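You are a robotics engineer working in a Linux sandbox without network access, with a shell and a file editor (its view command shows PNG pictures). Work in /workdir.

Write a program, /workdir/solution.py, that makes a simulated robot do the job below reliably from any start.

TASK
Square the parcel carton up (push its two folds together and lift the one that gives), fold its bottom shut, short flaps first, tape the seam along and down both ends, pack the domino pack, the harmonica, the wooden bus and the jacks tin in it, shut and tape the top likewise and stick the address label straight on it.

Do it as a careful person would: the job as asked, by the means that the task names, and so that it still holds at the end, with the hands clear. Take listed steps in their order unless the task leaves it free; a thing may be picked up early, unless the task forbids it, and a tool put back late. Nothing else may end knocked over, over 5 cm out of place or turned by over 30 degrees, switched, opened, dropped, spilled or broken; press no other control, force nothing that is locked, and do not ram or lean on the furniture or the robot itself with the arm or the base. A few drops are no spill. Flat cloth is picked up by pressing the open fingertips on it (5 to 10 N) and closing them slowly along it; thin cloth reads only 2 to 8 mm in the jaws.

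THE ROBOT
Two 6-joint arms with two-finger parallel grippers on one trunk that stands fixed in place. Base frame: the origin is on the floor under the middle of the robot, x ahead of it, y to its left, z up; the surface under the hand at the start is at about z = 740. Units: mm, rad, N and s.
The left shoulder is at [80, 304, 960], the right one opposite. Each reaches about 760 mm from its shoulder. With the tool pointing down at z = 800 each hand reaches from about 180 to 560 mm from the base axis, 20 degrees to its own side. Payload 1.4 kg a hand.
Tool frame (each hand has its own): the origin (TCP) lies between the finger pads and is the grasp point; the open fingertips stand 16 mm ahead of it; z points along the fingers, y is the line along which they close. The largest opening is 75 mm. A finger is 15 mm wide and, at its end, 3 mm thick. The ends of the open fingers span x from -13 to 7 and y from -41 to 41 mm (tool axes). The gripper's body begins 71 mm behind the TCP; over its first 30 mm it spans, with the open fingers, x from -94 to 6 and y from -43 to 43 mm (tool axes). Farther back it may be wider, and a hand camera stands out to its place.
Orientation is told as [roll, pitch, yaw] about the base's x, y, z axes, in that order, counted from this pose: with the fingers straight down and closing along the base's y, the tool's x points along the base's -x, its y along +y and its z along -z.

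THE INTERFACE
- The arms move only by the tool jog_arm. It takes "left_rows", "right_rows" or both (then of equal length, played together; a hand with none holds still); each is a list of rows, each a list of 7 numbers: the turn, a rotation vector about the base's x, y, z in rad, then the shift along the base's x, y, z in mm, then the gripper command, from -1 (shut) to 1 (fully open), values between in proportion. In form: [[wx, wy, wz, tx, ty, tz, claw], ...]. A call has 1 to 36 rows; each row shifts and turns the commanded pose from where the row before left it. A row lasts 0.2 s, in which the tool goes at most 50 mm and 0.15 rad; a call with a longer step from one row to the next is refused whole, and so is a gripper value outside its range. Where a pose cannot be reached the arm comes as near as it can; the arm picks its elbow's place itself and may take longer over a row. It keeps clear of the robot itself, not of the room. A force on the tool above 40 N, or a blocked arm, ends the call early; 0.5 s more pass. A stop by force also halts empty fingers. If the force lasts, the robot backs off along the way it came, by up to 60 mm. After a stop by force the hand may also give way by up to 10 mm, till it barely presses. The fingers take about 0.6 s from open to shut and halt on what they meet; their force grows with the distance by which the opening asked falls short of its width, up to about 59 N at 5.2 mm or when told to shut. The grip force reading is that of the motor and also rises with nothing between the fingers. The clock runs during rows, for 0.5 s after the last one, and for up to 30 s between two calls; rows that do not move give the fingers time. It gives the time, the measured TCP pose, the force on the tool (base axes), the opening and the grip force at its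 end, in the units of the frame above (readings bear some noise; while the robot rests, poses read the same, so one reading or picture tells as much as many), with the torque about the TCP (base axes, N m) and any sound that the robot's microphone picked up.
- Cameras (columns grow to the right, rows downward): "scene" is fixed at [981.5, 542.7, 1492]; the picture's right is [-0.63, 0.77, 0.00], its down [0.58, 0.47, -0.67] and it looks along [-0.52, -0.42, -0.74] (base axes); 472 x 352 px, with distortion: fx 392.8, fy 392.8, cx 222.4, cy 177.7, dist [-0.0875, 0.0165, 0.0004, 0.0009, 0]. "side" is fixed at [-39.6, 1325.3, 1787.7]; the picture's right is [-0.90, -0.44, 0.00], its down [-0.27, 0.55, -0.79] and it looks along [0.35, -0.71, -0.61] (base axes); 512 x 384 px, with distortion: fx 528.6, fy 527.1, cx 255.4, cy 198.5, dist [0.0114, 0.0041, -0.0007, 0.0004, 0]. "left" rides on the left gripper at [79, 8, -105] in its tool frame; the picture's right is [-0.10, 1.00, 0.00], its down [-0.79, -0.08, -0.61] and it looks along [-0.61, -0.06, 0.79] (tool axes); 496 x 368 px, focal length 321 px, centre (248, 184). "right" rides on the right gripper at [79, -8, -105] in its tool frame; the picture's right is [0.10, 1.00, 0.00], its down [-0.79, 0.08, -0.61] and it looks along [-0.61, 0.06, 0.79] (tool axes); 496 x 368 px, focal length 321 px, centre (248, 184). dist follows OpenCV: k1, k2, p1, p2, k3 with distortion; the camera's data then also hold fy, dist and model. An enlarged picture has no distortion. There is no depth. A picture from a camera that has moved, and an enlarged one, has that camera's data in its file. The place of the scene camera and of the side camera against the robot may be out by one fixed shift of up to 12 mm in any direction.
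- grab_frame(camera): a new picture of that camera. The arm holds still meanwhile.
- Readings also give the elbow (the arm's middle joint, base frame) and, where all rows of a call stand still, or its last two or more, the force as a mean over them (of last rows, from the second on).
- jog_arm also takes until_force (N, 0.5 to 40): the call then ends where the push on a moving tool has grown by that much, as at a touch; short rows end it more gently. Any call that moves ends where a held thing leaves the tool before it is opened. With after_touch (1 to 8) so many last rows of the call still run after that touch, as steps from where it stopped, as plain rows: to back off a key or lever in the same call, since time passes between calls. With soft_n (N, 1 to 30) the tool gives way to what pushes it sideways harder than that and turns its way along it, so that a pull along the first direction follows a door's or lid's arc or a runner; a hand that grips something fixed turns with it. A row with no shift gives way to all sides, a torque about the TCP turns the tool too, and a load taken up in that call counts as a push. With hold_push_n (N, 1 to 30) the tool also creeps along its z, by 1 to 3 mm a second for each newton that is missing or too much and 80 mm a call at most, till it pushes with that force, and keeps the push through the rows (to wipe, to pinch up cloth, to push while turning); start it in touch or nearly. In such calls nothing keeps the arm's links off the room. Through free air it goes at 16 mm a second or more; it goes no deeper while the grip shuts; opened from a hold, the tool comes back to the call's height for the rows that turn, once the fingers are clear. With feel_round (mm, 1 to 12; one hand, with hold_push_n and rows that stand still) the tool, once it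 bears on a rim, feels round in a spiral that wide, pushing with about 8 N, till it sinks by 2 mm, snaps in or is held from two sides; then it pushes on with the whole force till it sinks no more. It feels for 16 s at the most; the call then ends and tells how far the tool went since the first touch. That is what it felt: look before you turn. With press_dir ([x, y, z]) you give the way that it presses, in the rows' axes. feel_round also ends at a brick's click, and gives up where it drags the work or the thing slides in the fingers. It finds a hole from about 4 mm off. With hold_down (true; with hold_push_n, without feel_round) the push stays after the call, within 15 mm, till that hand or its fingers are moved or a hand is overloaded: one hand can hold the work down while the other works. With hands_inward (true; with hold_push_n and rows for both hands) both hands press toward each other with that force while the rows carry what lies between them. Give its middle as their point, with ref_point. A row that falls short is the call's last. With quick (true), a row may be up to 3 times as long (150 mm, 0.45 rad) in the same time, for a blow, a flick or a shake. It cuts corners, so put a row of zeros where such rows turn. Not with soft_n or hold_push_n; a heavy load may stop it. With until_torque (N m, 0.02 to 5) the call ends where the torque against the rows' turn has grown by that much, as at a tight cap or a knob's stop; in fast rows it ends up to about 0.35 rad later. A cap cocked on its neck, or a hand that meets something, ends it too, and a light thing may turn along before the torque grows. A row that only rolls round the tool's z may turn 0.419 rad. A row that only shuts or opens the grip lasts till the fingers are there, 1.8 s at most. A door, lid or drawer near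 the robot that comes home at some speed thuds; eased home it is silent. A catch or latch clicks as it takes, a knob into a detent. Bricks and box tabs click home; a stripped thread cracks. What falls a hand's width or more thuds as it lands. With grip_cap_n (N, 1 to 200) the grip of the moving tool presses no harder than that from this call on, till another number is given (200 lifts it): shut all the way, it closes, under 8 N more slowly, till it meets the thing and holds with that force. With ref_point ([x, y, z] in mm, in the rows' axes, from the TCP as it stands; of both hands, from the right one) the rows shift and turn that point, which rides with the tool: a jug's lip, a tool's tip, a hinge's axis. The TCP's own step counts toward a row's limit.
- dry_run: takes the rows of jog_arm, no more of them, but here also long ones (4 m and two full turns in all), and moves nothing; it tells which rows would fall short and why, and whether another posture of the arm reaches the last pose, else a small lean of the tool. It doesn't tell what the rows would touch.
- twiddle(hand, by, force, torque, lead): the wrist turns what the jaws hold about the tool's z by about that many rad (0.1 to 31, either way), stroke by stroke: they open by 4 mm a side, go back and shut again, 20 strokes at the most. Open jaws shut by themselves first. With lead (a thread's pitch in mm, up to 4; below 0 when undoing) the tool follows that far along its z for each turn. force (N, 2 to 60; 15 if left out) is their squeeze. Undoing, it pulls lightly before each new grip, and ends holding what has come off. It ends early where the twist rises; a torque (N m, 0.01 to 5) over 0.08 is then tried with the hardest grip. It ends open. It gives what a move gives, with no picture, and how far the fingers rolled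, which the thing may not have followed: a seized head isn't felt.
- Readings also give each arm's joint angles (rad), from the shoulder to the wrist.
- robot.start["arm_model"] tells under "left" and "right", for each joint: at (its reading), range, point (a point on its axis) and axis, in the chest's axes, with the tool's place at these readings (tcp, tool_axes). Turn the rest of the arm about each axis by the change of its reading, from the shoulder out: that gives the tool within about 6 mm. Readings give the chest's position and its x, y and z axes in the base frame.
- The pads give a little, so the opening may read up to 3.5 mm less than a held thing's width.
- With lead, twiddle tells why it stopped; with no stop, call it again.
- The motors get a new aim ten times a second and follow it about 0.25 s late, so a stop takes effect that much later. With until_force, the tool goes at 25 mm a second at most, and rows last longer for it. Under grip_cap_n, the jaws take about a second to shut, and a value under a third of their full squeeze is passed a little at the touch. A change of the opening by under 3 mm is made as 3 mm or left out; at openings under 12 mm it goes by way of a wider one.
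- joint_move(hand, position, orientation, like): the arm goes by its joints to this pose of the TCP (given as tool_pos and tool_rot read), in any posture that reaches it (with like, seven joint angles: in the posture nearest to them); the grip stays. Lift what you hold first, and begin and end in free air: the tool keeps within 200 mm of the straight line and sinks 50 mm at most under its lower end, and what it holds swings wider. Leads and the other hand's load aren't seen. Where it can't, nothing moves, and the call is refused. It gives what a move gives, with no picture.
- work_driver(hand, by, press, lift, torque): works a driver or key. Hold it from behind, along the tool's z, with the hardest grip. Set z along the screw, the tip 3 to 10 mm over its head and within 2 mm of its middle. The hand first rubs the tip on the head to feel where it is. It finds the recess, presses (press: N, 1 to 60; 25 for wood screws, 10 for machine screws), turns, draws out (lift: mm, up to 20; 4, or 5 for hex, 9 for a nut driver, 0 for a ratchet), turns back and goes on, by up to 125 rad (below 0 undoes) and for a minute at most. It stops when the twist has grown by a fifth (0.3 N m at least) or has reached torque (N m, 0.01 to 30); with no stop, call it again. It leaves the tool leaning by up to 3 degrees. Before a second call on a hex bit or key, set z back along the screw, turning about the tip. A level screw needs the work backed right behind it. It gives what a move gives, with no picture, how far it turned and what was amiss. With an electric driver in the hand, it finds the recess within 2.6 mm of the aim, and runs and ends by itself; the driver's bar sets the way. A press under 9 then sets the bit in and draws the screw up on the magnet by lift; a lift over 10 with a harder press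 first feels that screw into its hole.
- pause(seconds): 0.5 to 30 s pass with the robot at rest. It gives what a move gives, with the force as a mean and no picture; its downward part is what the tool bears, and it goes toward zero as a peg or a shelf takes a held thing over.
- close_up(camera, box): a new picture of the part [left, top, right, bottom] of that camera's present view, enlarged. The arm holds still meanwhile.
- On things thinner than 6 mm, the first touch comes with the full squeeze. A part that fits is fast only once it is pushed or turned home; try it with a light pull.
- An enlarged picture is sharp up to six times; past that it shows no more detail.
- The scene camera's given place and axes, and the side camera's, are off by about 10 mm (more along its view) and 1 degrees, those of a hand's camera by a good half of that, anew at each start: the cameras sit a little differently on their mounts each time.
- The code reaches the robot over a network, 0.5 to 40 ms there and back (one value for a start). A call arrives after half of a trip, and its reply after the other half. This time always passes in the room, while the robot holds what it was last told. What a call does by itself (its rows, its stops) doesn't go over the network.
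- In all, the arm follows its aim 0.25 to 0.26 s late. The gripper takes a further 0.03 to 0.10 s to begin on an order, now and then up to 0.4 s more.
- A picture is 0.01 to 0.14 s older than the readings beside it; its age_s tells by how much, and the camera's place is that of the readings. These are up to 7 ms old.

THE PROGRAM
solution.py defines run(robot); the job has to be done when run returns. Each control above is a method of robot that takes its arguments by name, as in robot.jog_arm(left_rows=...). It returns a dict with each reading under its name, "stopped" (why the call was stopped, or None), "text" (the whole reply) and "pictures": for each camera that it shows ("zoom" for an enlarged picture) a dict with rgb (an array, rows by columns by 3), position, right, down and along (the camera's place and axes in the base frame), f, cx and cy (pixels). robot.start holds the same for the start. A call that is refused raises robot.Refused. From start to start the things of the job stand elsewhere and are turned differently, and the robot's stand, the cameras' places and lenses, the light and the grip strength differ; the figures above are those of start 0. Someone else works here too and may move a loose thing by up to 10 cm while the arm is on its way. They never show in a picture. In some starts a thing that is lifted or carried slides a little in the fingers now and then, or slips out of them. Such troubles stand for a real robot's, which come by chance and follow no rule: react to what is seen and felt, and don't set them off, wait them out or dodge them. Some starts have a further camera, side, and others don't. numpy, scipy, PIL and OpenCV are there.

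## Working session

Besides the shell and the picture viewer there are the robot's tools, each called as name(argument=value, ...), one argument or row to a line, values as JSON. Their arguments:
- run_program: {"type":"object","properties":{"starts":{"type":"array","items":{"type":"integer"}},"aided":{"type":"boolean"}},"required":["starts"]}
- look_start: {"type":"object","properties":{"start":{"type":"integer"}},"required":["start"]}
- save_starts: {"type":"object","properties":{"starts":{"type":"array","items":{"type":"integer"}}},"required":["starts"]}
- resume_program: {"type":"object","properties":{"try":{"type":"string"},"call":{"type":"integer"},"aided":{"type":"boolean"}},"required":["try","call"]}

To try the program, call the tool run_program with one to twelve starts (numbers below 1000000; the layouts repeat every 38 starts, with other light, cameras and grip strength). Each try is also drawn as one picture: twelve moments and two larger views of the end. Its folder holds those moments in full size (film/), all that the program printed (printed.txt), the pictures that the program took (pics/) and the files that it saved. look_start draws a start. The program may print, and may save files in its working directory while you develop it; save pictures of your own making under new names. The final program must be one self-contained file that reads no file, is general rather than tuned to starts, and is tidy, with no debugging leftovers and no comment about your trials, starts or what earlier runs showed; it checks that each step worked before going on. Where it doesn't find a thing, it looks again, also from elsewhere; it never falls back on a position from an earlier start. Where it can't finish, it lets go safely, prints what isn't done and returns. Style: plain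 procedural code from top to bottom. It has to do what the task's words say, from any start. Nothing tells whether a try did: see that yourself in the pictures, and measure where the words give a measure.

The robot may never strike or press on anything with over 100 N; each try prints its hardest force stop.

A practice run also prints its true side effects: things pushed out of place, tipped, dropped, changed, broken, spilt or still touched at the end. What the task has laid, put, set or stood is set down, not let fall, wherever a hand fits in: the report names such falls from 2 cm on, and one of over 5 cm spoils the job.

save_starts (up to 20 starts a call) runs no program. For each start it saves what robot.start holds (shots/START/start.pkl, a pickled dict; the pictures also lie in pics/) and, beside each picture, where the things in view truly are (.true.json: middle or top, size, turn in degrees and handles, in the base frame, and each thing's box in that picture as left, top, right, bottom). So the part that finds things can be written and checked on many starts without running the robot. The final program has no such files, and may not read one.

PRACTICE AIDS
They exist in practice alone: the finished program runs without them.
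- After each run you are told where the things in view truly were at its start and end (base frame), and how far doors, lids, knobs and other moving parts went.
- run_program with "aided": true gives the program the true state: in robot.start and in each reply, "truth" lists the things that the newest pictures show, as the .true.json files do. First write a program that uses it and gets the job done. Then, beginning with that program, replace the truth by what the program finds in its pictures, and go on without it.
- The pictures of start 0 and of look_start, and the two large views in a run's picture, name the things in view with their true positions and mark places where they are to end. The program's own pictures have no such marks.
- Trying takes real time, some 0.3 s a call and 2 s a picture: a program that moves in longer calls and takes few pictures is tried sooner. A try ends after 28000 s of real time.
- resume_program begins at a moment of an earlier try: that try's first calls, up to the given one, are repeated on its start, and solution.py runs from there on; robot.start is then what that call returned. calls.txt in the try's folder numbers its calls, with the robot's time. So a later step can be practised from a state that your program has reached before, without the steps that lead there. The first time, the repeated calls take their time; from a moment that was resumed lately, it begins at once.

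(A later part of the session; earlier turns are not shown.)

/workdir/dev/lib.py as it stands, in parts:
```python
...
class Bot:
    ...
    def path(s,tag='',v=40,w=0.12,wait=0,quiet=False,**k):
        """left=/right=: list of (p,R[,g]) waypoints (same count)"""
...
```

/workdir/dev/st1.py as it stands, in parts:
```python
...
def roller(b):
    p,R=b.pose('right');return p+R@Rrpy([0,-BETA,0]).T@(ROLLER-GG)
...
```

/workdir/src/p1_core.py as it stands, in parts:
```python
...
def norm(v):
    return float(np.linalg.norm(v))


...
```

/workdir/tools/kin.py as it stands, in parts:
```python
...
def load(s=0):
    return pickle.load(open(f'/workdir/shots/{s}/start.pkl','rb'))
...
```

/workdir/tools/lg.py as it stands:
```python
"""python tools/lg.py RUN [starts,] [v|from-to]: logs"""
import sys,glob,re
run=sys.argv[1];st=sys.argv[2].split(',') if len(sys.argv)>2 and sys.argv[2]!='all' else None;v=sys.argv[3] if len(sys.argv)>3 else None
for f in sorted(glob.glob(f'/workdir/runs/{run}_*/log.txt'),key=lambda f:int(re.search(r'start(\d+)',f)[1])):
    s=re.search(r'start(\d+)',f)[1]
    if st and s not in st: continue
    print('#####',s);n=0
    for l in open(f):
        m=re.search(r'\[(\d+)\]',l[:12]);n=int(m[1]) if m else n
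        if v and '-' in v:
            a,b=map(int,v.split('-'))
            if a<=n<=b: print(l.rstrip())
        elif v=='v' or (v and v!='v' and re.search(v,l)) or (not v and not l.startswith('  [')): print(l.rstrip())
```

```bash
cd /workdir; python3 tools/lg.py 096 94 112-180 | grep -v "^  \[1[1-4]" | cut -c1-230; python3 tools/lg.py 096 76 120-190 | grep -v "^  \[1[2-5]" | cut -c1-230; for r in runs/09[2-5]*; do echo $r $(grep -h "roller q" $r/log.txt | sed -E 's/\[([0-9]+)\] roller q0.00 along (\S+) side (\S+) up (\S+) psi (\S+).*/\2,\4/' | awk -F, '$1>30 && $1<135 {printf "%d/%d ",$1,$2}'); done
```

```text
##### 94
[119] carton q0.82 on flaps [410.1 -71. ] 17.7 sh 90.0 fl [90. 90. 57. -1.] | err [2.5 0.5 0.2] -0.8 wz -1.00 TRUE sh 89.2 fl [93, 92, 52, -1]
[131] carton q0.86 on flaps [411.3 -72.8] 17.4 sh 90.0 fl [90. 90. 61. 49.] | err [1.  2.1 0.1] -0.9 wz -1.00 TRUE sh 87.4 fl [93, 92, 52, 52]
=== [131] tape the bottom  t=372 real=391 cpu=32
[138] gun q0.82 at [ 371.6 -370.2] 2.1 err [0.5 1.7] 0.2 tilt 0
[142] gun q0.59 at [ 374.5 -373.9] 1.0 err [ 3.4 -2. ] -0.9 tilt 0
[148] held gun q0.94 [1.9 1.2 3.1] err centre [5.9 3.8 3.1] handle [6.4 4.3 3.2] tilt -0.6
[150] held gun q0.95 [1.8 1.2 3. ] err centre [5.7 4.5 1.9] handle [6.1 5.2 2.6] tilt -0.0
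  [151] r r [ 502.  -29. 1055.] F[ 6.  0. -2.] w21.7
  [152] r r [ 501.  -28. 1056.] F[ 5.  1. -3.] w21.7
  [153] r r [ 491.  -30. 1059.] F[ 6.  3. -4.] w21.7
[153] roller q0.00 along -122.5 side -3.2 up -37.8 psi 0.37 roll -0.01 yaw 0.01
  [154] r r [ 480.  -34. 1097.] F[ 2.  0. -3.] w21.7
[154] roller q0.00 along -122.2 side -1.5 up 3.3 psi 0.44 roll -0.00 yaw -0.00
  [155] r r [ 407.  -57. 1092.] F[3. 1. 5.] w21.7  heard: rip, rip
[155] roller q0.00 along -86.1 side -1.2 up 13.4 psi 0.67 roll 0.01 yaw -0.02
  [156] l l [348. -96. 941.] F[-1. -0. -2.] w74.9
  [157] l l [416. -18. 922.] F[ 0. -0.  1.] w0.0
  [158] l l [411. -15. 914.] F[-1.  1. 19.] w0.0
  [159] r r [ 207. -118. 1072.] F[ 1. -0.  3.] w21.7  heard: rip, rip, rip, rip, rip
  [160] r r [ 207. -118. 1072.] F[-0.  1.  3.] w21.7
[160] roller q0.00 along 93.6 side -2.8 up 13.8 psi 0.87 roll 0.01 yaw -0.01
  [161] r r [ 189. -126. 1041.] F[-2.  0.  4.] w21.7  heard: rip, rip
[161] roller q0.00 along 84.5 side -2.9 up 11.9 psi 1.09 roll 0.05 yaw -0.06
  [162] r r [ 232. -109. 1072.] F[ 0. -0.  3.] w21.7  heard: rip
[162] roller q0.00 along 64.0 side -9.8 up 15.1 psi 0.88 roll 0.02 yaw -0.08
  [163] r r [ 251. -102. 1080.] F[-2.  0.  4.] w21.7  heard: rip
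[163] roller q0.00 along 55.3 side -13.0 up 14.9 psi 0.80 roll 0.01 yaw -0.09
  [164] r r [ 266.  -96. 1088.] F[-4. -5.  7.] w21.7
[164] roller q0.00 along 52.0 side -17.9 up 14.3 psi 0.72 roll -0.02 yaw -0.10
  [165] r r [ 173. -126. 1121.] F[ 0.  0. -5.] w21.7  heard: snap
[165] roller q0.00 along 138.7 side -6.7 up 54.7 psi 0.80 roll -0.00 yaw -0.01
  [166] l l [409. -19. 961.] F[ 0.  0. -2.] w0.0
  [167] l l [ 328.  380. 1039.] F[-1. -0. -2.] w0.0
  [168] r r [ 353. -286.  963.] F[ 2. -1. -3.] w21.7
  [169] r r [ 321. -381.  818.] F[ 0.  0. -4.] w21.7
  [170] r r [ 336. -390.  776.] F[ 0.  0. -2.] w21.7
  [171] r r [ 337. -390.  777.] F[ 1. -0. -6.] w21.7
  [172] r r [ 339. -388.  763.] F[-3.  0.  1.] w21.7
  [173] r r [ 347. -391.  769.] F[0. 0. 1.] w54.9
  [174] r r [ 349. -391.  849.] F[ 0.  0. -2.] w54.9
  [175] lr l [ 366.  187. 1107.] F[-1.  0. -2.] w74.9 r [ 402. -260. 1068.] F[-0. -0. -1.] w74.9
  [176] lr l [ 329.   89. 1146.] F[0. 0. 2.] w74.9 r [ 344. -219. 1156.] F[0. 1. 1.] w74.9
[178] carton q0.85 on flaps [411.6 -69.3] 16.2 sh 90.0 fl [90. 90. 71. 77.] | err [3.5 1.2 0.2] -2.0 wz -1.00 TRUE sh 87.4 fl [93, 92, 90, 90]
[178] seam q0.63 [66. 64. 63. 66.]
=== [178] turn the carton over  t=512 real=607 cpu=36
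  [179] lr l [377.  89. 902.] F[-2.  1. -0.] w0.0 r [ 432. -209.  940.] F[-0.  0.  0.] w0.0
  [180] lr l [355.  28. 834.] F[ 1. -0.  1.] w0.0 r [ 413. -184.  833.] F[-0. -1.  0.] w0.0
##### 76
[129] carton q0.57 on flaps [396.1 -52.2] 19.4 sh 90.0 fl [90. 90. 49.  1.] | err [2.3 0.1 0.1] 0.4 wz -1.00 TRUE sh 87.4 fl [94, 94, 52, 0]
[141] carton q0.66 on flaps [395.9 -54.8] 17.8 sh 90.0 fl [90. 90. 47. 50.] | err [1.  1.8 0.2] -0.8 wz -1.00 TRUE sh 87.4 fl [94, 94, 52, 52]
=== [141] tape the bottom  t=401 real=435 cpu=37
[148] gun q0.87 at [ 488.8 -221.5] 2.7 err [-1.6  4.9] -0.1 tilt 0
[152] gun q0.53 at [ 490.1 -228.3] 1.9 err [-0.3 -1.9] -0.8 tilt 0
[158] held gun q0.91 [ 0.8 -2.1  7.7] err centre [ 5.8 -3.7  8.5] handle [5.  2.2 9.7] tilt -3.3
[160] held gun q0.93 [ 1.1 -2.3  2. ] err centre [3.1 2.7 8.8] handle [4.2 2.9 9.2] tilt -0.1
  [161] r r [ 488.  -12. 1054.] F[ 4.  2. -2.] w21.8
  [162] r r [ 487.  -12. 1056.] F[-1.  0. -5.] w21.8
  [163] r r [ 477.  -14. 1058.] F[11.  3. -1.] w21.8
[163] roller q0.00 along -121.7 side -2.0 up -38.4 psi 0.36 roll -0.01 yaw 0.02
  [164] r r [ 466.  -18. 1096.] F[ 3.  1. -3.] w21.8
[164] roller q0.00 along -122.2 side 0.4 up 3.3 psi 0.43 roll 0.00 yaw 0.00
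  [165] r r [ 398.  -43. 1089.] F[ 2. -0.  5.] w21.8  heard: rip
[165] roller q0.00 along -92.0 side 6.5 up 13.0 psi 0.69 roll 0.03 yaw -0.00
  [166] l l [331. -78. 941.] F[-0.  0. -1.] w75.0
  [167] l l [401.   2. 923.] F[ 0. -0.  3.] w0.0
  [168] l l [396.   4. 914.] F[-1.  2. 19.] w0.0
  [169] r r [ 194. -106. 1069.] F[2. 0. 3.] w21.8  heard: rip, rip, rip, rip, rip
  [170] r r [ 193. -106. 1069.] F[1. 0. 4.] w21.8
[170] roller q0.00 along 92.2 side -2.9 up 12.9 psi 0.88 roll -0.00 yaw -0.02
  [171] r r [ 180. -112. 1043.] F[-1. -1.  1.] w21.8  heard: rip, rip
[171] roller q0.00 along 81.8 side 0.7 up 12.1 psi 1.08 roll 0.04 yaw -0.03
  [172] r r [ 224.  -95. 1072.] F[-1. -1. -0.] w21.8  heard: rip
[172] roller q0.00 along 62.1 side -4.1 up 13.0 psi 0.86 roll 0.02 yaw -0.05
  [173] r r [ 242.  -88. 1081.] F[-1. -0.  3.] w21.8  heard: rip
[173] roller q0.00 along 51.8 side -7.3 up 15.3 psi 0.80 roll 0.01 yaw -0.06
  [174] r r [ 260.  -81. 1088.] F[-0. -1.  4.] w21.8
[174] roller q0.00 along 43.6 side -11.5 up 15.0 psi 0.72 roll -0.00 yaw -0.07
  [175] r r [ 160. -117. 1116.] F[-0.  0. -5.] w21.8  heard: rip, rip
[175] roller q0.00 along 142.1 side -1.2 up 48.1 psi 0.78 roll -0.00 yaw -0.00
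  [176] l l [398.   4. 963.] F[-1. -0. -1.] w0.0
  [177] l l [ 329.  382. 1040.] F[-1.  1. -1.] w0.0
  [178] r r [ 427. -170.  974.] F[ 1.  0. -3.] w21.8  heard: snap
  [179] r r [ 439. -242.  814.] F[-0.  1. -3.] w21.8
  [180] r r [ 454. -240.  778.] F[-2. -1. -2.] w21.8
  [181] r r [ 454. -240.  778.] F[ 1.  0. -5.] w21.8
  [182] r r [ 456. -240.  765.] F[-0. -1.  0.] w21.8
  [183] r r [ 469. -237.  776.] F[ 0. -1.  1.] w54.8
  [184] r r [ 469. -236.  856.] F[ 1.  1. -1.] w54.8
  [185] lr l [ 349.  159. 1116.] F[-1.  0. -1.] w74.6 r [ 386. -187. 1109.] F[-1.  1. -1.] w74.8
  [186] lr l [ 323.   91. 1141.] F[-2. -0. -2.] w74.6 r [ 330. -200. 1159.] F[ 0. -1. -1.] w74.8
[188] carton q0.68 on flaps [395.5 -48. ] 19.5 sh 90.0 fl [90. 90. 80. 79.] | err [1.9 1.6 0.1] 0.1 wz -1.00 TRUE sh 87.4 fl [94, 94, 90, 90]
[188] seam q0.62 [66. 64. 62. 66.]
=== [188] turn the carton over  t=544 real=657 cpu=42
  [189] lr l [366.  92. 906.] F[-0. -0.  1.] w0.0 r [ 421. -180.  946.] F[ 0. -0.  0.] w0.0
  [190] lr l [330.  47. 833.] F[ 0. -0.  1.] w0.0 r [ 404. -163.  833.] F[-1.  1. -0.] w0.0
runs/092_start45 56/5 85/6 100/4 103/7 118/-42 119/-43 121/-43 123/-42
runs/093_start40 98/6 124/-36 124/-38 94/10 124/-40 124/-39 95/9 125/-40 126/-40
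runs/093_start45 98/8 124/-42 125/-40 97/9 123/-41 123/-39 95/10 122/-44 123/-41
runs/093_start46 96/9 128/-40 129/-39 95/10 124/-39 124/-38 95/9 123/-40 123/-40
runs/093_start50 96/10 125/-40 126/-39 96/10 123/-37 124/-35
runs/093_start52 85/8 85/9 63/11 56/12 49/11 115/66
runs/093_start67 98/8 123/-36 125/-35 93/10 121/-38 122/-40
runs/093_start71 98/9 126/-42 126/-39 94/13 123/-36 123/-35 94/13 126/-37 126/-37
runs/093_start72 96/7 126/-40 127/-39 99/6 121/-34 121/-35
runs/094_start76
runs/094_start77 97/9 123/-36 123/-35 94/12 123/-35 123/-35
runs/094_start79 98/9 127/-41 127/-39
runs/094_start80 95/10 124/-41 125/-39 96/10 124/-40 124/-38
runs/094_start81 92/9 123/-42 124/-40 94/10 124/-40 124/-39
runs/094_start82 97/10 124/-39 123/-36 94/13 125/-35 125/-36
runs/094_start85 98/9 122/-38 122/-36 92/10 123/-39 123/-41
runs/094_start86 97/9 124/-38 125/-37
runs/094_start87 97/7 123/-39 124/-38 93/10 123/-39 124/-39
runs/094_start89 96/9 124/-37 124/-38 93/10 124/-38 125/-39
runs/094_start90 95/9 127/-39 128/-39
runs/094_start91 100/7 122/-38 123/-37 99/10 123/-37 123/-36
runs/095_start90
```

```bash
cd /workdir; cat > /tmp/nr.py <<'E'
import sys,glob,pickle,re,os;sys.path.insert(0,'/workdir/dev')
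from dbg import *
np.set_printoptions(precision=2,suppress=True,linewidth=200)
G=load();Z=G['Z']
for run,n in(('096_start94',160),('096_start76',170),('096_start94',352),('096_start86',163),('096_start96',160),('096_start98',148),('093_start52',None)):
    fs=sorted(glob.glob(f'/workdir/runs/{run}/rep/*roller.pkl'));f=[x for x in fs if n is None or f'{n:03d}_' in x][3 if n is None else 0]
    R=pickle.load(open(f,'rb'));G['state'].update(R['state']);S=G['state'];top,near=R['found'];w=G['ROLLER_AT_WALL']
    print(run,n,top,np.degrees(G['azimuth'](-near)))
    for st in((94,11.5,.88,0,5),(w-13,11.5,.88,1,3),(w-1,5,.88,1,0),(w,8,.88,2,0),(w,8,.88,4,0),(w+15,8,.88,1,0),(w,-12,.88,-2,1),(w,-40,.88,-4,1)):
        pose,at=G['roller_pose'](top,near,S['in hand'],*st[:3]);P=G['pushing']('right',pose,near*st[3]-Z*st[4],at)
        q,m=G['motor_joints']('right',P);d=P[0]+P[1]@at-top
        print('  ',np.round(st,1),q,'m%.2f'%m,'own %.0f'%G['own_room']('right',q,G['arm_balls']('right',q,G['hand_balls']('right',22))),'free roller %.0f %.0f'%(d@near,d[2]))
E
timeout 200 python3 /tmp/nr.py
```

```text
096_start94 160 [411.29 -72.84 917.75] 17.3904997480353
   [94.  11.5  0.9  0.   5. ] [ 0.02 -0.8   2.43  0.92  0.67  1.32] m0.61 own 89 free roller 120 -21
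   [112.   11.5   0.9   1.    3. ] [-0.02 -0.86  2.43  1.02  0.61  1.25] m0.51 own 79 free roller 134 -12
   [124.    5.    0.9   1.    0. ] [-0.06 -0.9   2.45  1.04  0.55  1.17] m0.49 own 76 free roller 131 1
   [125.    8.    0.9   2.    0. ] [-0.07 -0.9   2.44  1.08  0.55  1.17] m0.45 own 74 free roller 138 -1
   [125.    8.    0.9   4.    0. ] [-0.06 -0.9   2.44  1.13  0.55  1.18] m0.41 own 66 free roller 152 -8
   [140.    8.    0.9   1.    0. ] [-0.13 -0.93  2.43  1.2   0.52  1.04] m0.34 own 66 free roller 146 4
   [125.  -12.    0.9  -2.    1. ] [-0.07 -0.93  2.52  0.95  0.57  1.14] m0.53 own 71 free roller 117 -9
   [125.  -40.    0.9  -4.    1. ] [-0.07 -0.95  2.63  0.81  0.57  1.13] m0.42 own 59 free roller 104 -27
096_start76 170 [395.92 -54.81 917.75] 17.826164030854706
   [94.  11.5  0.9  0.   5. ] [ 0.24 -0.95  2.49  0.85  0.87  1.54] m0.52 own 75 free roller 126 -27
   [112.   11.5   0.9   1.    3. ] [ 0.22 -1.03  2.49  0.92  0.83  1.52] m0.50 own 66 free roller 138 -16
   [124.    5.    0.9   1.    0. ] [ 0.21 -1.1   2.51  0.9   0.8   1.49] m0.44 own 66 free roller 131 -0
   [125.    8.    0.9   2.    0. ] [ 0.21 -1.1   2.5   0.93  0.79  1.5 ] m0.44 own 63 free roller 140 -3
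   [125.    8.    0.9   4.    0. ] [ 0.21 -1.1   2.5   0.98  0.77  1.51] m0.44 own 55 free roller 156 -12
   [140.    8.    0.9   1.    0. ] [ 0.18 -1.16  2.49  1.    0.78  1.47] m0.38 own 56 free roller 147 3
   [125.  -12.    0.9  -2.    1. ] [ 0.21 -1.14  2.58  0.81  0.83  1.48] m0.40 own 64 free roller 116 -8
   [125.  -40.    0.9  -4.    1. ] [ 0.21 -1.19  2.7   0.7   0.84  1.46] m0.35 own 55 free roller 102 -24
096_start94 352 [432.34 -82.02 843.5 ] 23.194729066132254
   [94.  11.5  0.9  0.   5. ] [-0.18 -0.43  2.52  0.85  0.58  0.81] m0.53 own 50 free roller 119 -18
   [112.   11.5   0.9   1.    3. ] [-0.24 -0.46  2.53  0.99  0.55  0.67] m0.51 own 33 free roller 133 -10
   [124.    5.    0.9   1.    0. ] [-0.29 -0.47  2.55  1.04  0.49  0.55] m0.45 own 17 free roller 131 1
   [125.    8.    0.9   2.    0. ] [-0.29 -0.47  2.55  1.08  0.5   0.55] m0.46 own 19 free roller 138 -1
   [125.    8.    0.9   4.    0. ] [-0.29 -0.47  2.55  1.12  0.52  0.56] m0.42 own 21 free roller 152 -9
   [140.    8.    0.9   1.    0. ] [-0.37 -0.48  2.55  1.19  0.5   0.39] m0.34 own 3 free roller 147 4
   [125.  -12.    0.9  -2.    1. ] [-0.29 -0.44  2.61  0.9   0.48  0.52] m0.44 own 10 free roller 116 -8
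   [125.  -40.    0.9  -4.    1. ] [-0.3  -0.37  2.69  0.71  0.45  0.51] m0.36 own -2 free roller 103 -26
096_start86 163 [399.98 -43.43 917.75] 19.69871221126806
   [94.  11.5  0.9  0.   5. ] [ 0.21 -0.87  2.49  0.84  0.74  1.49] m0.56 own 86 free roller 123 -24
   [112.   11.5   0.9   1.    3. ] [ 0.19 -0.95  2.5   0.91  0.69  1.46] m0.56 own 76 free roller 136 -14
   [124.    5.    0.9   1.    0. ] [ 0.17 -1.01  2.52  0.9   0.65  1.42] m0.52 own 75 free roller 131 0
   [125.    8.    0.9   2.    0. ] [ 0.17 -1.01  2.51  0.93  0.64  1.43] m0.52 own 72 free roller 139 -2
   [125.    8.    0.9   4.    0. ] [ 0.17 -1.01  2.51  0.98  0.63  1.44] m0.52 own 64 free roller 154 -10
   [140.    8.    0.9   1.    0. ] [ 0.13 -1.07  2.5   1.01  0.63  1.37] m0.47 own 64 free roller 147 3
   [125.  -12.    0.9  -2.    1. ] [ 0.17 -1.04  2.59  0.8   0.68  1.4 ] m0.47 own 71 free roller 116 -9
   [125.  -40.    0.9  -4.    1. ] [ 0.16 -1.07  2.7   0.67  0.69  1.38] m0.35 own 60 free roller 102 -25
096_start96 160 [392.2  -54.2  917.75] 19.357013269600195
   [94.  11.5  0.9  0.   5. ] [ 0.14 -0.89  2.47  0.89  0.71  1.39] m0.58 own 79 free roller 122 -23
   [112.   11.5   0.9   1.    3. ] [ 0.11 -0.97  2.47  0.98  0.66  1.34] m0.56 own 69 free roller 135 -13
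   [124.    5.    0.9   1.    0. ] [ 0.07 -1.02  2.49  0.98  0.6   1.28] m0.52 own 68 free roller 131 0
   [125.    8.    0.9   2.    0. ] [ 0.07 -1.02  2.48  1.02  0.6   1.28] m0.51 own 65 free roller 139 -1
   [125.    8.    0.9   4.    0. ] [ 0.07 -1.02  2.48  1.07  0.59  1.3 ] m0.47 own 57 free roller 153 -9
   [140.    8.    0.9   1.    0. ] [ 0.01 -1.06  2.47  1.12  0.57  1.19] m0.41 own 58 free roller 147 4
   [125.  -12.    0.9  -2.    1. ] [ 0.07 -1.05  2.56  0.89  0.62  1.26] m0.49 own 63 free roller 116 -9
   [125.  -40.    0.9  -4.    1. ] [ 0.07 -1.09  2.68  0.77  0.63  1.24] m0.38 own 54 free roller 103 -26
096_start98 148 [407.61 -66.55 917.75] 13.971388458096978
   [94.  11.5  0.9  0.   5. ] [ 0.21 -0.93  2.5   0.78  0.82  1.58] m0.47 own 80 free roller 125 -27
   [112.   11.5   0.9   1.    3. ] [ 0.21 -1.02  2.5   0.84  0.8   1.58] m0.48 own 71 free roller 138 -17
   [124.    5.    0.9   1.    0. ] [ 0.2  -1.09  2.53  0.81  0.77  1.55] m0.45 own 71 free roller 132 -0
   [125.    8.    0.9   2.    0. ] [ 0.2  -1.09  2.51  0.84  0.76  1.56] m0.45 own 68 free roller 140 -3
   [125.    8.    0.9   4.    0. ] [ 0.21 -1.09  2.51  0.89  0.74  1.58] m0.45 own 60 free roller 156 -12
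   [140.    8.    0.9   1.    0. ] [ 0.2  -1.16  2.51  0.9   0.76  1.55] m0.38 own 61 free roller 148 3
   [125.  -12.    0.9  -2.    1. ] [ 0.2  -1.13  2.6   0.73  0.8   1.54] m0.41 own 69 free roller 116 -8
   [125.  -40.    0.9  -4.    1. ] [ 0.2  -1.17  2.71  0.61  0.82  1.52] m0.34 own 58 free roller 101 -24
093_start52 None [360.69  -3.54 917.75] 8.722382303032273
   [94.  11.5  0.9  0.   5. ] [ 1.1  -1.02  2.65  0.46  1.51  2.23] m-0.17 own 86 free roller 120 -38
   [112.   11.5   0.9   1.    3. ] [ 1.25 -1.07  2.65  0.46  1.62  2.28] m-0.22 own 85 free roller 131 -21
   [124.    5.    0.9   1.    0. ] [ 1.36 -1.11  2.67  0.39  1.73  2.31] m-0.25 own 89 free roller 130 2
   [125.    8.    0.9   2.    0. ] [ 1.37 -1.11  2.66  0.41  1.72  2.32] m-0.26 own 90 free roller 136 1
   [125.    8.    0.9   4.    0. ] [ 1.37 -1.11  2.66  0.42  1.69  2.34] m-0.28 own 89 free roller 147 -5
   [140.    8.    0.9   1.    0. ] [ 1.52 -1.13  2.66  0.43  1.88  2.37] m-0.31 own 87 free roller 145 5
   [125.  -12.    0.9  -2.    1. ] [ 1.37 -1.13  2.74  0.35  1.79  2.29] m-0.23 own 73 free roller 118 -14
   [125.  -40.    0.9  -4.    1. ] [ 1.37 -1.16  2.86  0.25  1.83  2.27] m-0.21 own 51 free roller 107 -35
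```

```bash
cd /workdir; cat > /tmp/gp.py <<'E'
import sys,glob,pickle,re,os;sys.path.insert(0,'/workdir/dev')
from dbg import *
np.set_printoptions(precision=0,suppress=True,linewidth=200)
G=load();Z=G['Z']
for run in sorted(glob.glob('/workdir/runs/09[3-6]*')):
  fs=sorted(glob.glob(f'{run}/rep/*roller.pkl'));ns=[int(os.path.basename(f)[:3]) for f in fs]
  for i,f in enumerate(fs):
    if i and ns[i]-ns[i-1]<9: continue
    R=pickle.load(open(f,'rb'));G['state'].update(R['state']);S=G['state'];top,near=R['found'];w=G['ROLLER_AT_WALL'];across=G['cross'](Z,near)
    def holding(ahead, aside, inward, height=0,tilt=.75):
        return G['placing'](top + near * ahead + across * aside + Z * height, G['pointing'](G['azimuth'](-near) - inward, tilt), G['FINGER_EDGE'])
    pose,at=G['roller_pose'](top,near,S['in hand'],-80,11.5,.65)
    Br=G['arm_balls']('right',G['motor_joints']('right',pose)[0],G['hand_balls']('right',22));o=[]
    for st in((72,0,.6,0),(72,0,.6,22),(60,-50,.9,25),(30,-56,1.2,25),(-20,-56,1.4,25)):
        q,m=G['motor_joints']('left',holding(*st));Bl=G['arm_balls']('left',q,G['hand_balls']('left',75))
        d=np.linalg.norm(Bl[:,None,:3]-Br[:,:3],axis=2)-Bl[:,3:]-Br[:,3];a,b=np.unravel_index(d.argmin(),d.shape);o.append('%3.0f(%d,%d)m%.2f'%(d.min(),a-(a>16)*len(Bl),b-(b>16)*len(Br),m))
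    if float(o[1][:3])<48: print(run[-11:],ns[i],top,'%.0f'%np.degrees(G['azimuth'](-near)),*o)
E
timeout 300 python3 /tmp/gp.py; grep -l "other arm" runs/09*/log.txt; grep -h "other arm" runs/09*/log.txt | cut -c1-60 | head -40
```

```text
093_start40 194 [ 419. -103.  918.] 13  41(-22,-91)m1.04  26(-34,-91)m0.96  40(-23,-91)m1.17  29(-23,-91)m1.18  19(-25,-91)m1.06
093_start40 403 [438. -87. 844.] 21  41(-22,-91)m1.02  27(-34,-91)m1.02  41(-23,-91)m1.15  29(-23,-91)m1.13  19(-25,-91)m1.28
093_start40 455 [439. -86. 844.] 19  41(-22,-91)m1.03  27(-34,-91)m1.03  41(-23,-91)m1.14  29(-23,-91)m1.13  20(-25,-91)m1.25
093_start45 143 [398. -17. 918.] 17  42(-22,-91)m1.10  28(-34,-91)m1.03  41(-23,-91)m0.98  30(-23,-91)m1.01  21(-25,-91)m1.09
093_start45 355 [458.   5. 844.] 14  43(-22,-91)m1.05  29(-34,-91)m1.09  42(-23,-91)m0.88  31(-23,-91)m0.99  21(-25,-91)m1.02
093_start45 406 [456.   6. 844.] 13  43(-22,-91)m1.03  29(-34,-91)m1.07  42(-23,-91)m0.88  31(-23,-91)m0.99  21(-25,-91)m1.01
093_start46 160 [408. -75. 918.] 16  41(-22,-91)m1.03  27(-34,-91)m0.95  42(-23,-91)m1.17  31(-23,-91)m1.20  21(-25,-91)m1.10
093_start46 212 [402. -70. 918.] 21  41(-22,-91)m0.97  27(-34,-91)m0.89  42(-23,-91)m1.14  31(-23,-91)m1.16  21(-25,-91)m1.14
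093_start46 412 [442. -81. 844.] 20  41(-22,-91)m1.02  27(-34,-91)m1.02  42(-23,-91)m1.15  30(-23,-91)m1.14  21(-25,-91)m1.27
093_start50 156 [409. -43. 918.] 19  42(-22,-91)m1.01  28(-34,-91)m0.95  43(-23,-91)m1.11  32(-23,-91)m1.10  22(-25,-91)m1.11
093_start50 379 [417. -56. 844.] 21  42(-22,-91)m0.99  28(-34,-91)m0.99  42(-23,-91)m0.99  30(-23,-91)m0.98  20(-25,-91)m1.12
093_start52 273 [361.  -4. 918.] 9  43(-22,-91)m0.97  29(-34,-93)m1.03  41(-23,-91)m0.83  31(-23,-91)m0.91  22(-25,-91)m0.99
093_start67 152 [400. -74. 918.] 18  41(-22,-91)m0.96  27(-34,-91)m0.88  41(-23,-91)m1.12  30(-23,-91)m1.15  20(-25,-91)m1.10
093_start67 355 [422. -80. 844.] 23  42(-22,-91)m0.97  28(-34,-91)m0.97  43(-23,-91)m1.11  31(-23,-91)m1.06  21(-25,-91)m1.17
093_start71 142 [436. -88. 918.] 7  41(-22,-91)m1.11  27(-34,-91)m1.03  41(-23,-91)m1.17  30(-23,-91)m1.11  20(-25,-91)m0.93
093_start71 359 [430. -75. 844.] 18  42(-22,-91)m1.04  27(-34,-91)m1.04  41(-23,-91)m1.06  29(-23,-91)m1.06  20(-25,-91)m1.23
093_start71 410 [433. -75. 844.] 18  42(-22,-91)m1.05  27(-34,-91)m1.05  42(-23,-91)m1.06  30(-23,-91)m1.07  20(-25,-91)m1.22
093_start72 178 [419. -78. 918.] 14  41(-22,-91)m1.04  27(-34,-91)m0.96  42(-23,-91)m1.15  31(-23,-91)m1.16  22(-25,-91)m1.04
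093_start72 230 [415. -77. 918.] 14  41(-22,-91)m1.04  28(-34,-91)m0.96  42(-23,-91)m1.16  31(-23,-91)m1.16  22(-25,-91)m1.04
094_start76 164 [392. -48. 918.] 21  42(-22,-91)m0.99  28(-34,-91)m0.93  42(-23,-91)m1.10  30(-23,-91)m1.07  21(-25,-91)m1.17
094_start77 208 [399. -54. 918.] 18  42(-22,-91)m1.00  28(-34,-91)m0.97  41(-23,-91)m1.10  30(-23,-91)m1.08  21(-25,-91)m1.15
094_start77 398 [408. -59. 844.] 23  42(-22,-91)m0.96  27(-34,-91)m0.96  40(-23,-91)m0.98  28(-23,-91)m0.93  18(-25,-91)m1.05
094_start79 180 [417. -79. 918.] 13  42(-22,-91)m1.05  28(-22,-91)m0.97  41(-23,-91)m1.16  31(-24,-91)m1.17  23(-25,-91)m1.05
094_start80 148 [407. -78. 918.] 19  41(-22,-91)m0.99  28(-34,-91)m0.91  42(-23,-91)m1.16  31(-23,-91)m1.18  22(-25,-91)m1.15
094_start80 338 [ 445. -107.  844.] 20  41(-22,-91)m0.99  26(-34,-91)m0.95  40(-23,-91)m1.24  28(-23,-91)m1.22  19(-25,-91)m1.24
094_start81 159 [415. -69. 918.] 18  41(-22,-91)m1.02  27(-34,-91)m0.94  41(-23,-91)m1.16  30(-23,-91)m1.19  20(-25,-91)m1.11
094_start81 374 [423. -66. 844.] 23  42(-22,-91)m0.99  27(-34,-91)m0.99  41(-23,-91)m1.06  29(-23,-91)m1.02  20(-25,-91)m1.15
094_start82 154 [ 441. -100.  918.] 10  41(-22,-91)m1.02  27(-34,-91)m0.94  43(-23,-91)m1.11  32(-23,-91)m1.06  22(-25,-91)m0.88
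094_start82 362 [445. -75. 844.] 24  41(-22,-91)m1.04  27(-34,-91)m1.01  42(-23,-91)m1.19  30(-23,-91)m1.16  21(-25,-91)m1.25
094_start85 164 [408. -73. 918.] 17  41(-22,-91)m1.00  27(-34,-91)m0.92  42(-23,-91)m1.14  30(-23,-91)m1.17  21(-25,-91)m1.07
094_start85 350 [436. -84. 844.] 23  41(-22,-91)m0.99  27(-34,-91)m0.99  41(-23,-91)m1.18  29(-23,-91)m1.15  20(-25,-91)m1.28
094_start86 186 [396. -40. 918.] 20  42(-22,-91)m1.00  28(-34,-91)m0.92  42(-23,-91)m1.07  30(-23,-91)m1.06  21(-25,-91)m1.12
094_start87 142 [427. -84. 918.] 15  41(-22,-91)m0.97  27(-34,-91)m0.89  42(-23,-91)m1.10  31(-23,-91)m1.11  21(-25,-91)m0.99
094_start87 357 [436. -80. 844.] 23  41(-22,-91)m1.02  27(-34,-91)m1.02  42(-23,-91)m1.15  30(-23,-91)m1.13  20(-25,-91)m1.27
094_start89 146 [435. -95. 918.] 16  41(-22,-91)m0.90  27(-34,-91)m0.81  42(-23,-91)m1.05  31(-23,-91)m1.06  21(-25,-91)m0.94
094_start89 362 [445. -84. 844.] 24  41(-22,-91)m0.96  27(-34,-91)m0.96  42(-23,-91)m1.20  30(-23,-91)m1.18  20(-25,-91)m1.26
094_start90 184 [401. -47. 918.] 21  41(-22,-93)m0.98  27(-34,-95)m0.90  39(-23,-91)m1.11  29(-24,-91)m1.09  20(-25,-91)m1.10
094_start91 154 [400. -41. 918.] 15  42(-22,-91)m1.06  28(-34,-91)m1.03  41(-23,-91)m1.03  30(-23,-91)m1.05  21(-25,-91)m1.12
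094_start91 346 [406. -55. 844.] 27  42(-22,-91)m0.93  28(-34,-91)m0.93  42(-23,-91)m0.99  30(-23,-91)m0.91  20(-25,-91)m0.99
096_start76 163 [396. -55. 918.] 18  42(-22,-91)m1.03  28(-34,-91)m0.97  42(-23,-91)m1.11  31(-23,-91)m1.10  21(-25,-91)m1.15
096_start76 369 [424. -61. 844.] 23  42(-22,-91)m1.00  28(-34,-91)m1.00  42(-23,-91)m1.05  31(-23,-91)m1.02  21(-25,-91)m1.15
096_start79 159 [414. -79. 918.] 12  41(-22,-91)m1.07  27(-34,-91)m0.99  41(-23,-91)m1.17  30(-23,-91)m1.17  20(-25,-91)m1.04
096_start86 156 [400. -43. 918.] 20  42(-22,-91)m1.01  27(-34,-91)m0.93  41(-23,-91)m1.09  29(-23,-91)m1.08  20(-25,-91)m1.11
096_start86 346 [432. -53. 844.] 24  42(-22,-91)m1.00  28(-34,-91)m1.00  42(-23,-91)m1.05  31(-23,-91)m1.02  21(-25,-91)m1.15
096_start90 182 [408. -52. 918.] 20  41(-22,-93)m0.98  27(-34,-95)m0.90  40(-23,-91)m1.12  29(-23,-91)m1.13  20(-25,-91)m1.09
096_start90 234 [407. -48. 918.] 21  41(-22,-91)m0.98  26(-34,-91)m0.90  44(-23,-91)m1.12  30(-23,-91)m1.11  20(-25,-91)m1.09
096_start90 450 [430. -62. 844.] 27  41(-22,-91)m0.98  26(-34,-91)m0.98  42(-23,-91)m1.11  28(-23,-91)m1.05  18(-25,-91)m1.16
096_start92 142 [415. -85. 918.] 14  41(-22,-91)m1.04  27(-34,-91)m0.96  42(-23,-91)m1.17  30(-23,-91)m1.18  21(-25,-91)m1.06
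096_start92 330 [427. -75. 844.] 20  41(-22,-91)m1.03  27(-34,-91)m1.03  41(-23,-91)m1.08  29(-23,-91)m1.07  19(-25,-91)m1.22
096_start93 152 [407. -90. 918.] 11  41(-34,-93)m1.09  25(-34,-91)m1.01  43(-34,-91)m1.17  31(-23,-91)m1.20  19(-35,-91)m1.09
096_start93 211 [407. -85. 918.] 11  41(-34,-91)m1.11  25(-34,-91)m1.02  43(-34,-91)m1.15  31(-23,-91)m1.18  20(-35,-91)m1.08
096_start94 153 [411. -73. 918.] 17  41(-22,-91)m1.03  27(-34,-91)m0.95  41(-23,-91)m1.17  29(-23,-91)m1.19  19(-25,-91)m1.12
096_start94 345 [432. -82. 844.] 23  41(-22,-91)m0.98  27(-34,-91)m0.98  42(-23,-91)m1.14  30(-23,-91)m1.10  20(-25,-91)m1.22
096_start95 160 [428. -92. 918.] 16  41(-22,-91)m0.96  27(-34,-91)m0.89  41(-23,-91)m1.12  30(-23,-91)m1.14  21(-25,-91)m1.02
096_start95 210 [429. -89. 918.] 16  41(-22,-91)m0.97  27(-34,-91)m0.89  41(-23,-91)m1.12  30(-23,-91)m1.14  20(-25,-91)m1.02
096_start95 260 [429. -90. 918.] 16  41(-22,-91)m0.96  27(-34,-91)m0.88  42(-23,-91)m1.12  30(-23,-91)m1.14  21(-25,-91)m1.03
096_start96 153 [392. -54. 918.] 19  42(-22,-91)m1.00  27(-34,-91)m0.94  41(-23,-91)m1.12  30(-23,-91)m1.09  20(-25,-91)m1.15
096_start96 343 [430. -69. 844.] 23  41(-22,-91)m0.99  27(-34,-91)m0.99  41(-23,-91)m1.10  29(-23,-91)m1.06  20(-25,-91)m1.19
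096_start97 155 [409. -40. 918.] 21  42(-22,-91)m0.96  28(-34,-91)m0.88  42(-23,-91)m1.10  30(-23,-91)m1.11  21(-25,-91)m1.06
096_start97 364 [431. -50. 844.] 22  44(-22,-93)m1.00  28(-22,-91)m1.00  40(-23,-91)m1.03  31(-24,-91)m1.02  25(-25,-91)m1.18
096_start98 141 [408. -67. 918.] 14  42(-22,-91)m1.08  28(-34,-91)m1.03  42(-23,-91)m1.13  31(-23,-91)m1.16  22(-25,-91)m1.11
096_start98 331 [424. -77. 844.] 20  41(-22,-91)m1.03  27(-34,-91)m1.03  41(-23,-91)m1.07  30(-23,-91)m1.05  20(-25,-91)m1.20
096_start99 158 [ 429. -104.  918.] 15  40(-22,-91)m0.93  27(-34,-91)m0.86  42(-23,-91)m1.09  31(-23,-91)m1.10  21(-25,-91)m0.98
096_start99 345 [442. -84. 844.] 21  41(-22,-91)m1.03  27(-34,-91)m1.02  41(-23,-91)m1.20  30(-23,-91)m1.18  20(-25,-91)m1.26
runs/096_start92/log.txt
runs/096_start95/log.txt
  [333] l l [ 365. -103.  865.] F[ 0. -0. -1.] w75.0  left h
  [163] l l [ 365. -112.  935.] F[ 1. -2.  0.] w74.3  left h
  [164] l l [ 365. -113.  935.] F[-1.  1. -1.] w0.0  left ha
  [165] l l [ 365. -113.  935.] F[ 1. -1.  0.] w0.0  left ha
  [166] l l [ 365. -113.  935.] F[ 1. -1.  0.] w0.0  left ha
  [167] l l [ 365. -113.  935.] F[ 1. -2.  0.] w0.0  left ha
  [214] l l [ 365. -113.  941.] F[-0.  2.  0.] w0.0  left ha
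  [215] l l [ 365. -113.  941.] F[-1.  1. -1.] w0.0  left ha
  [216] l l [ 365. -113.  941.] F[ 1.  1. -1.] w0.0  left ha
  [217] l l [ 365. -113.  941.] F[ 0.  0. -1.] w0.0  left ha
  [263] l l [ 365. -113.  936.] F[ 1. -1. -2.] w74.9  left h
  [264] l l [ 365. -114.  937.] F[-0.  1. -1.] w0.0  left ha
  [265] l l [ 365. -114.  938.] F[ 0. -0. -0.] w0.0  left ha
  [266] l l [ 365. -114.  938.] F[-0.  1. -0.] w0.0  left ha
  [267] l l [ 365. -114.  938.] F[-1. -0. -1.] w0.0  left ha
```

```bash
cd /workdir; cat > /tmp/gp.py <<'E'
import sys,glob,pickle,re,os;sys.path.insert(0,'/workdir/dev')
from dbg import *
np.set_printoptions(precision=0,suppress=True,linewidth=200)
G=load();Z=G['Z'];HH=G['HAND_HULL']
def hull(h,q):
    p,R=G['arm_at'](h,q)[:2];return np.column_stack([p+HH[:,:3]@R.T,HH[:,3]])
for run in sorted(glob.glob('/workdir/runs/096*')):
  fs=sorted(glob.glob(f'{run}/rep/*roller.pkl'));ns=[int(os.path.basename(f)[:3]) for f in fs]
  for i,f in enumerate(fs):
    if i and ns[i]-ns[i-1]<9: continue
    R=pickle.load(open(f,'rb'));G['state'].update(R['state']);S=G['state'];top,near=R['found'];w=G['ROLLER_AT_WALL'];across=G['cross'](Z,near)
    def holding(ahead, aside, inward, height=0,tilt=.75):
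        return G['placing'](top + near * ahead + across * aside + Z * height, G['pointing'](G['azimuth'](-near) - inward, tilt), G['FINGER_EDGE'])
    pose,at=G['roller_pose'](top,near,S['in hand'],-80,11.5,.65);pose=G['pushing']('right',pose,-Z*7,at)
    Br=hull('right',G['motor_joints']('right',pose)[0]);o=[]
    for st in((72,0,.6,0),(72,0,.6,22),(60,-50,.9,25),(30,-56,1.2,25),(-20,-56,1.4,25),(76,-4,.6,8),(86,-22,.65,18),(70,-56,.9,20),(30,-60,1.2,18),(-20,-56,1.4,14)):
        q,m=G['motor_joints']('left',holding(*st));Bl=hull('left',q)
        d=np.linalg.norm(Bl[:,None,:3]-Br[:,:3],axis=2)-Bl[:,3:]-Br[:,3];a,b=np.unravel_index(d.argmin(),d.shape);o.append('%3.0f(%d%d)'%(d.min(),a,b))
    print(run[-11:],ns[i],*o)
E
timeout 300 python3 /tmp/gp.py; grep -h "other arm" runs/096_start92/log.txt
```

```text
096_start76 163 -37(00) -49(00) -26(01) -40(01) -43(01) -37(00) -24(00) -14(01) -35(01) -41(01)
096_start76 369 -35(00) -47(00) -25(01) -40(01) -45(01) -35(00) -21(00) -13(01) -36(01) -43(01)
096_start79 159 -37(01) -44(00) -27(01) -39(01) -40(01) -34(01) -21(01) -16(01) -34(01) -39(01)
096_start86 156 -36(01) -44(00) -31(01) -41(01) -39(01) -35(01) -24(01) -19(01) -35(01) -36(01)
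096_start86 346 -34(01) -43(00) -30(01) -39(01) -38(01) -33(01) -22(01) -18(01) -34(01) -35(01)
096_start90 182 -30(01) -40(00) -28(01) -40(01) -43(01) -29(01) -19(01) -16(01) -34(01) -39(01)
096_start90 234 -34(01) -43(00) -25(01) -34(01) -35(01) -32(01) -20(01) -13(01) -29(01) -32(01)
096_start90 450 -35(01) -45(00) -28(01) -38(01) -38(01) -33(01) -22(01) -16(01) -33(01) -35(01)
096_start92 142 -33(01) -45(00) -28(01) -40(01) -42(01) -33(00) -19(00) -16(01) -35(01) -40(01)
096_start92 330 -33(00) -46(00) -30(01) -42(01) -44(01) -34(00) -21(00) -18(01) -37(01) -42(01)
096_start93 152 -27(00) -35(00) -11(01) -26(01) -37(01) -25(00)  -9(00)   0(01) -23(01) -37(01)
096_start93 211 -26(00) -35(00) -10(01) -25(01) -36(01) -25(00)  -8(00)   1(01) -22(01) -37(01)
096_start94 153 -32(00) -43(00) -22(01) -37(01) -42(01) -31(00) -17(00) -10(01) -32(01) -40(01)
096_start94 345 -30(00) -42(00) -21(01) -35(01) -41(01) -30(00) -16(00)  -9(01) -30(01) -39(01)
096_start95 160 -38(00) -51(00) -35(01) -49(01) -51(01) -38(00) -27(00) -22(01) -43(01) -48(01)
096_start95 210 -38(00) -51(00) -35(01) -49(01) -51(01) -38(00) -27(00) -22(01) -44(01) -48(01)
096_start95 260 -37(00) -51(00) -34(01) -48(01) -51(01) -38(00) -26(00) -22(01) -43(01) -48(01)
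096_start96 153 -37(00) -49(00) -31(01) -45(01) -47(01) -37(00) -24(00) -19(01) -40(01) -45(01)
096_start96 343 -37(00) -49(00) -30(01) -45(01) -48(01) -37(00) -24(00) -18(01) -40(01) -45(01)
096_start97 155 -41(01) -49(01) -32(01) -40(01) -37(01) -40(01) -28(01) -21(01) -35(01) -35(01)
096_start97 364 -42(01) -52(01) -36(01) -42(01) -35(01) -42(01) -32(01) -24(01) -35(01) -31(01)
096_start98 141 -33(00) -44(00) -23(01) -38(01) -44(01) -32(00) -19(00) -11(01) -34(01) -42(01)
096_start98 331 -33(00) -44(00) -23(01) -39(01) -46(01) -32(00) -19(00) -11(01) -35(01) -44(01)
096_start99 158 -38(01) -48(01) -32(01) -40(01) -36(01) -38(01) -27(01) -21(01) -34(01) -32(01)
096_start99 345 -38(01) -48(01) -35(01) -43(01) -39(01) -38(01) -28(01) -23(01) -37(01) -35(01)
  [333] l l [ 365. -103.  865.] F[ 0. -0. -1.] w75.0  left hand out of reach, approached as far as the arm can: row 9 (row 9: the arm would meet the other arm; short by 3.0 mm and 0.0 rad)
```

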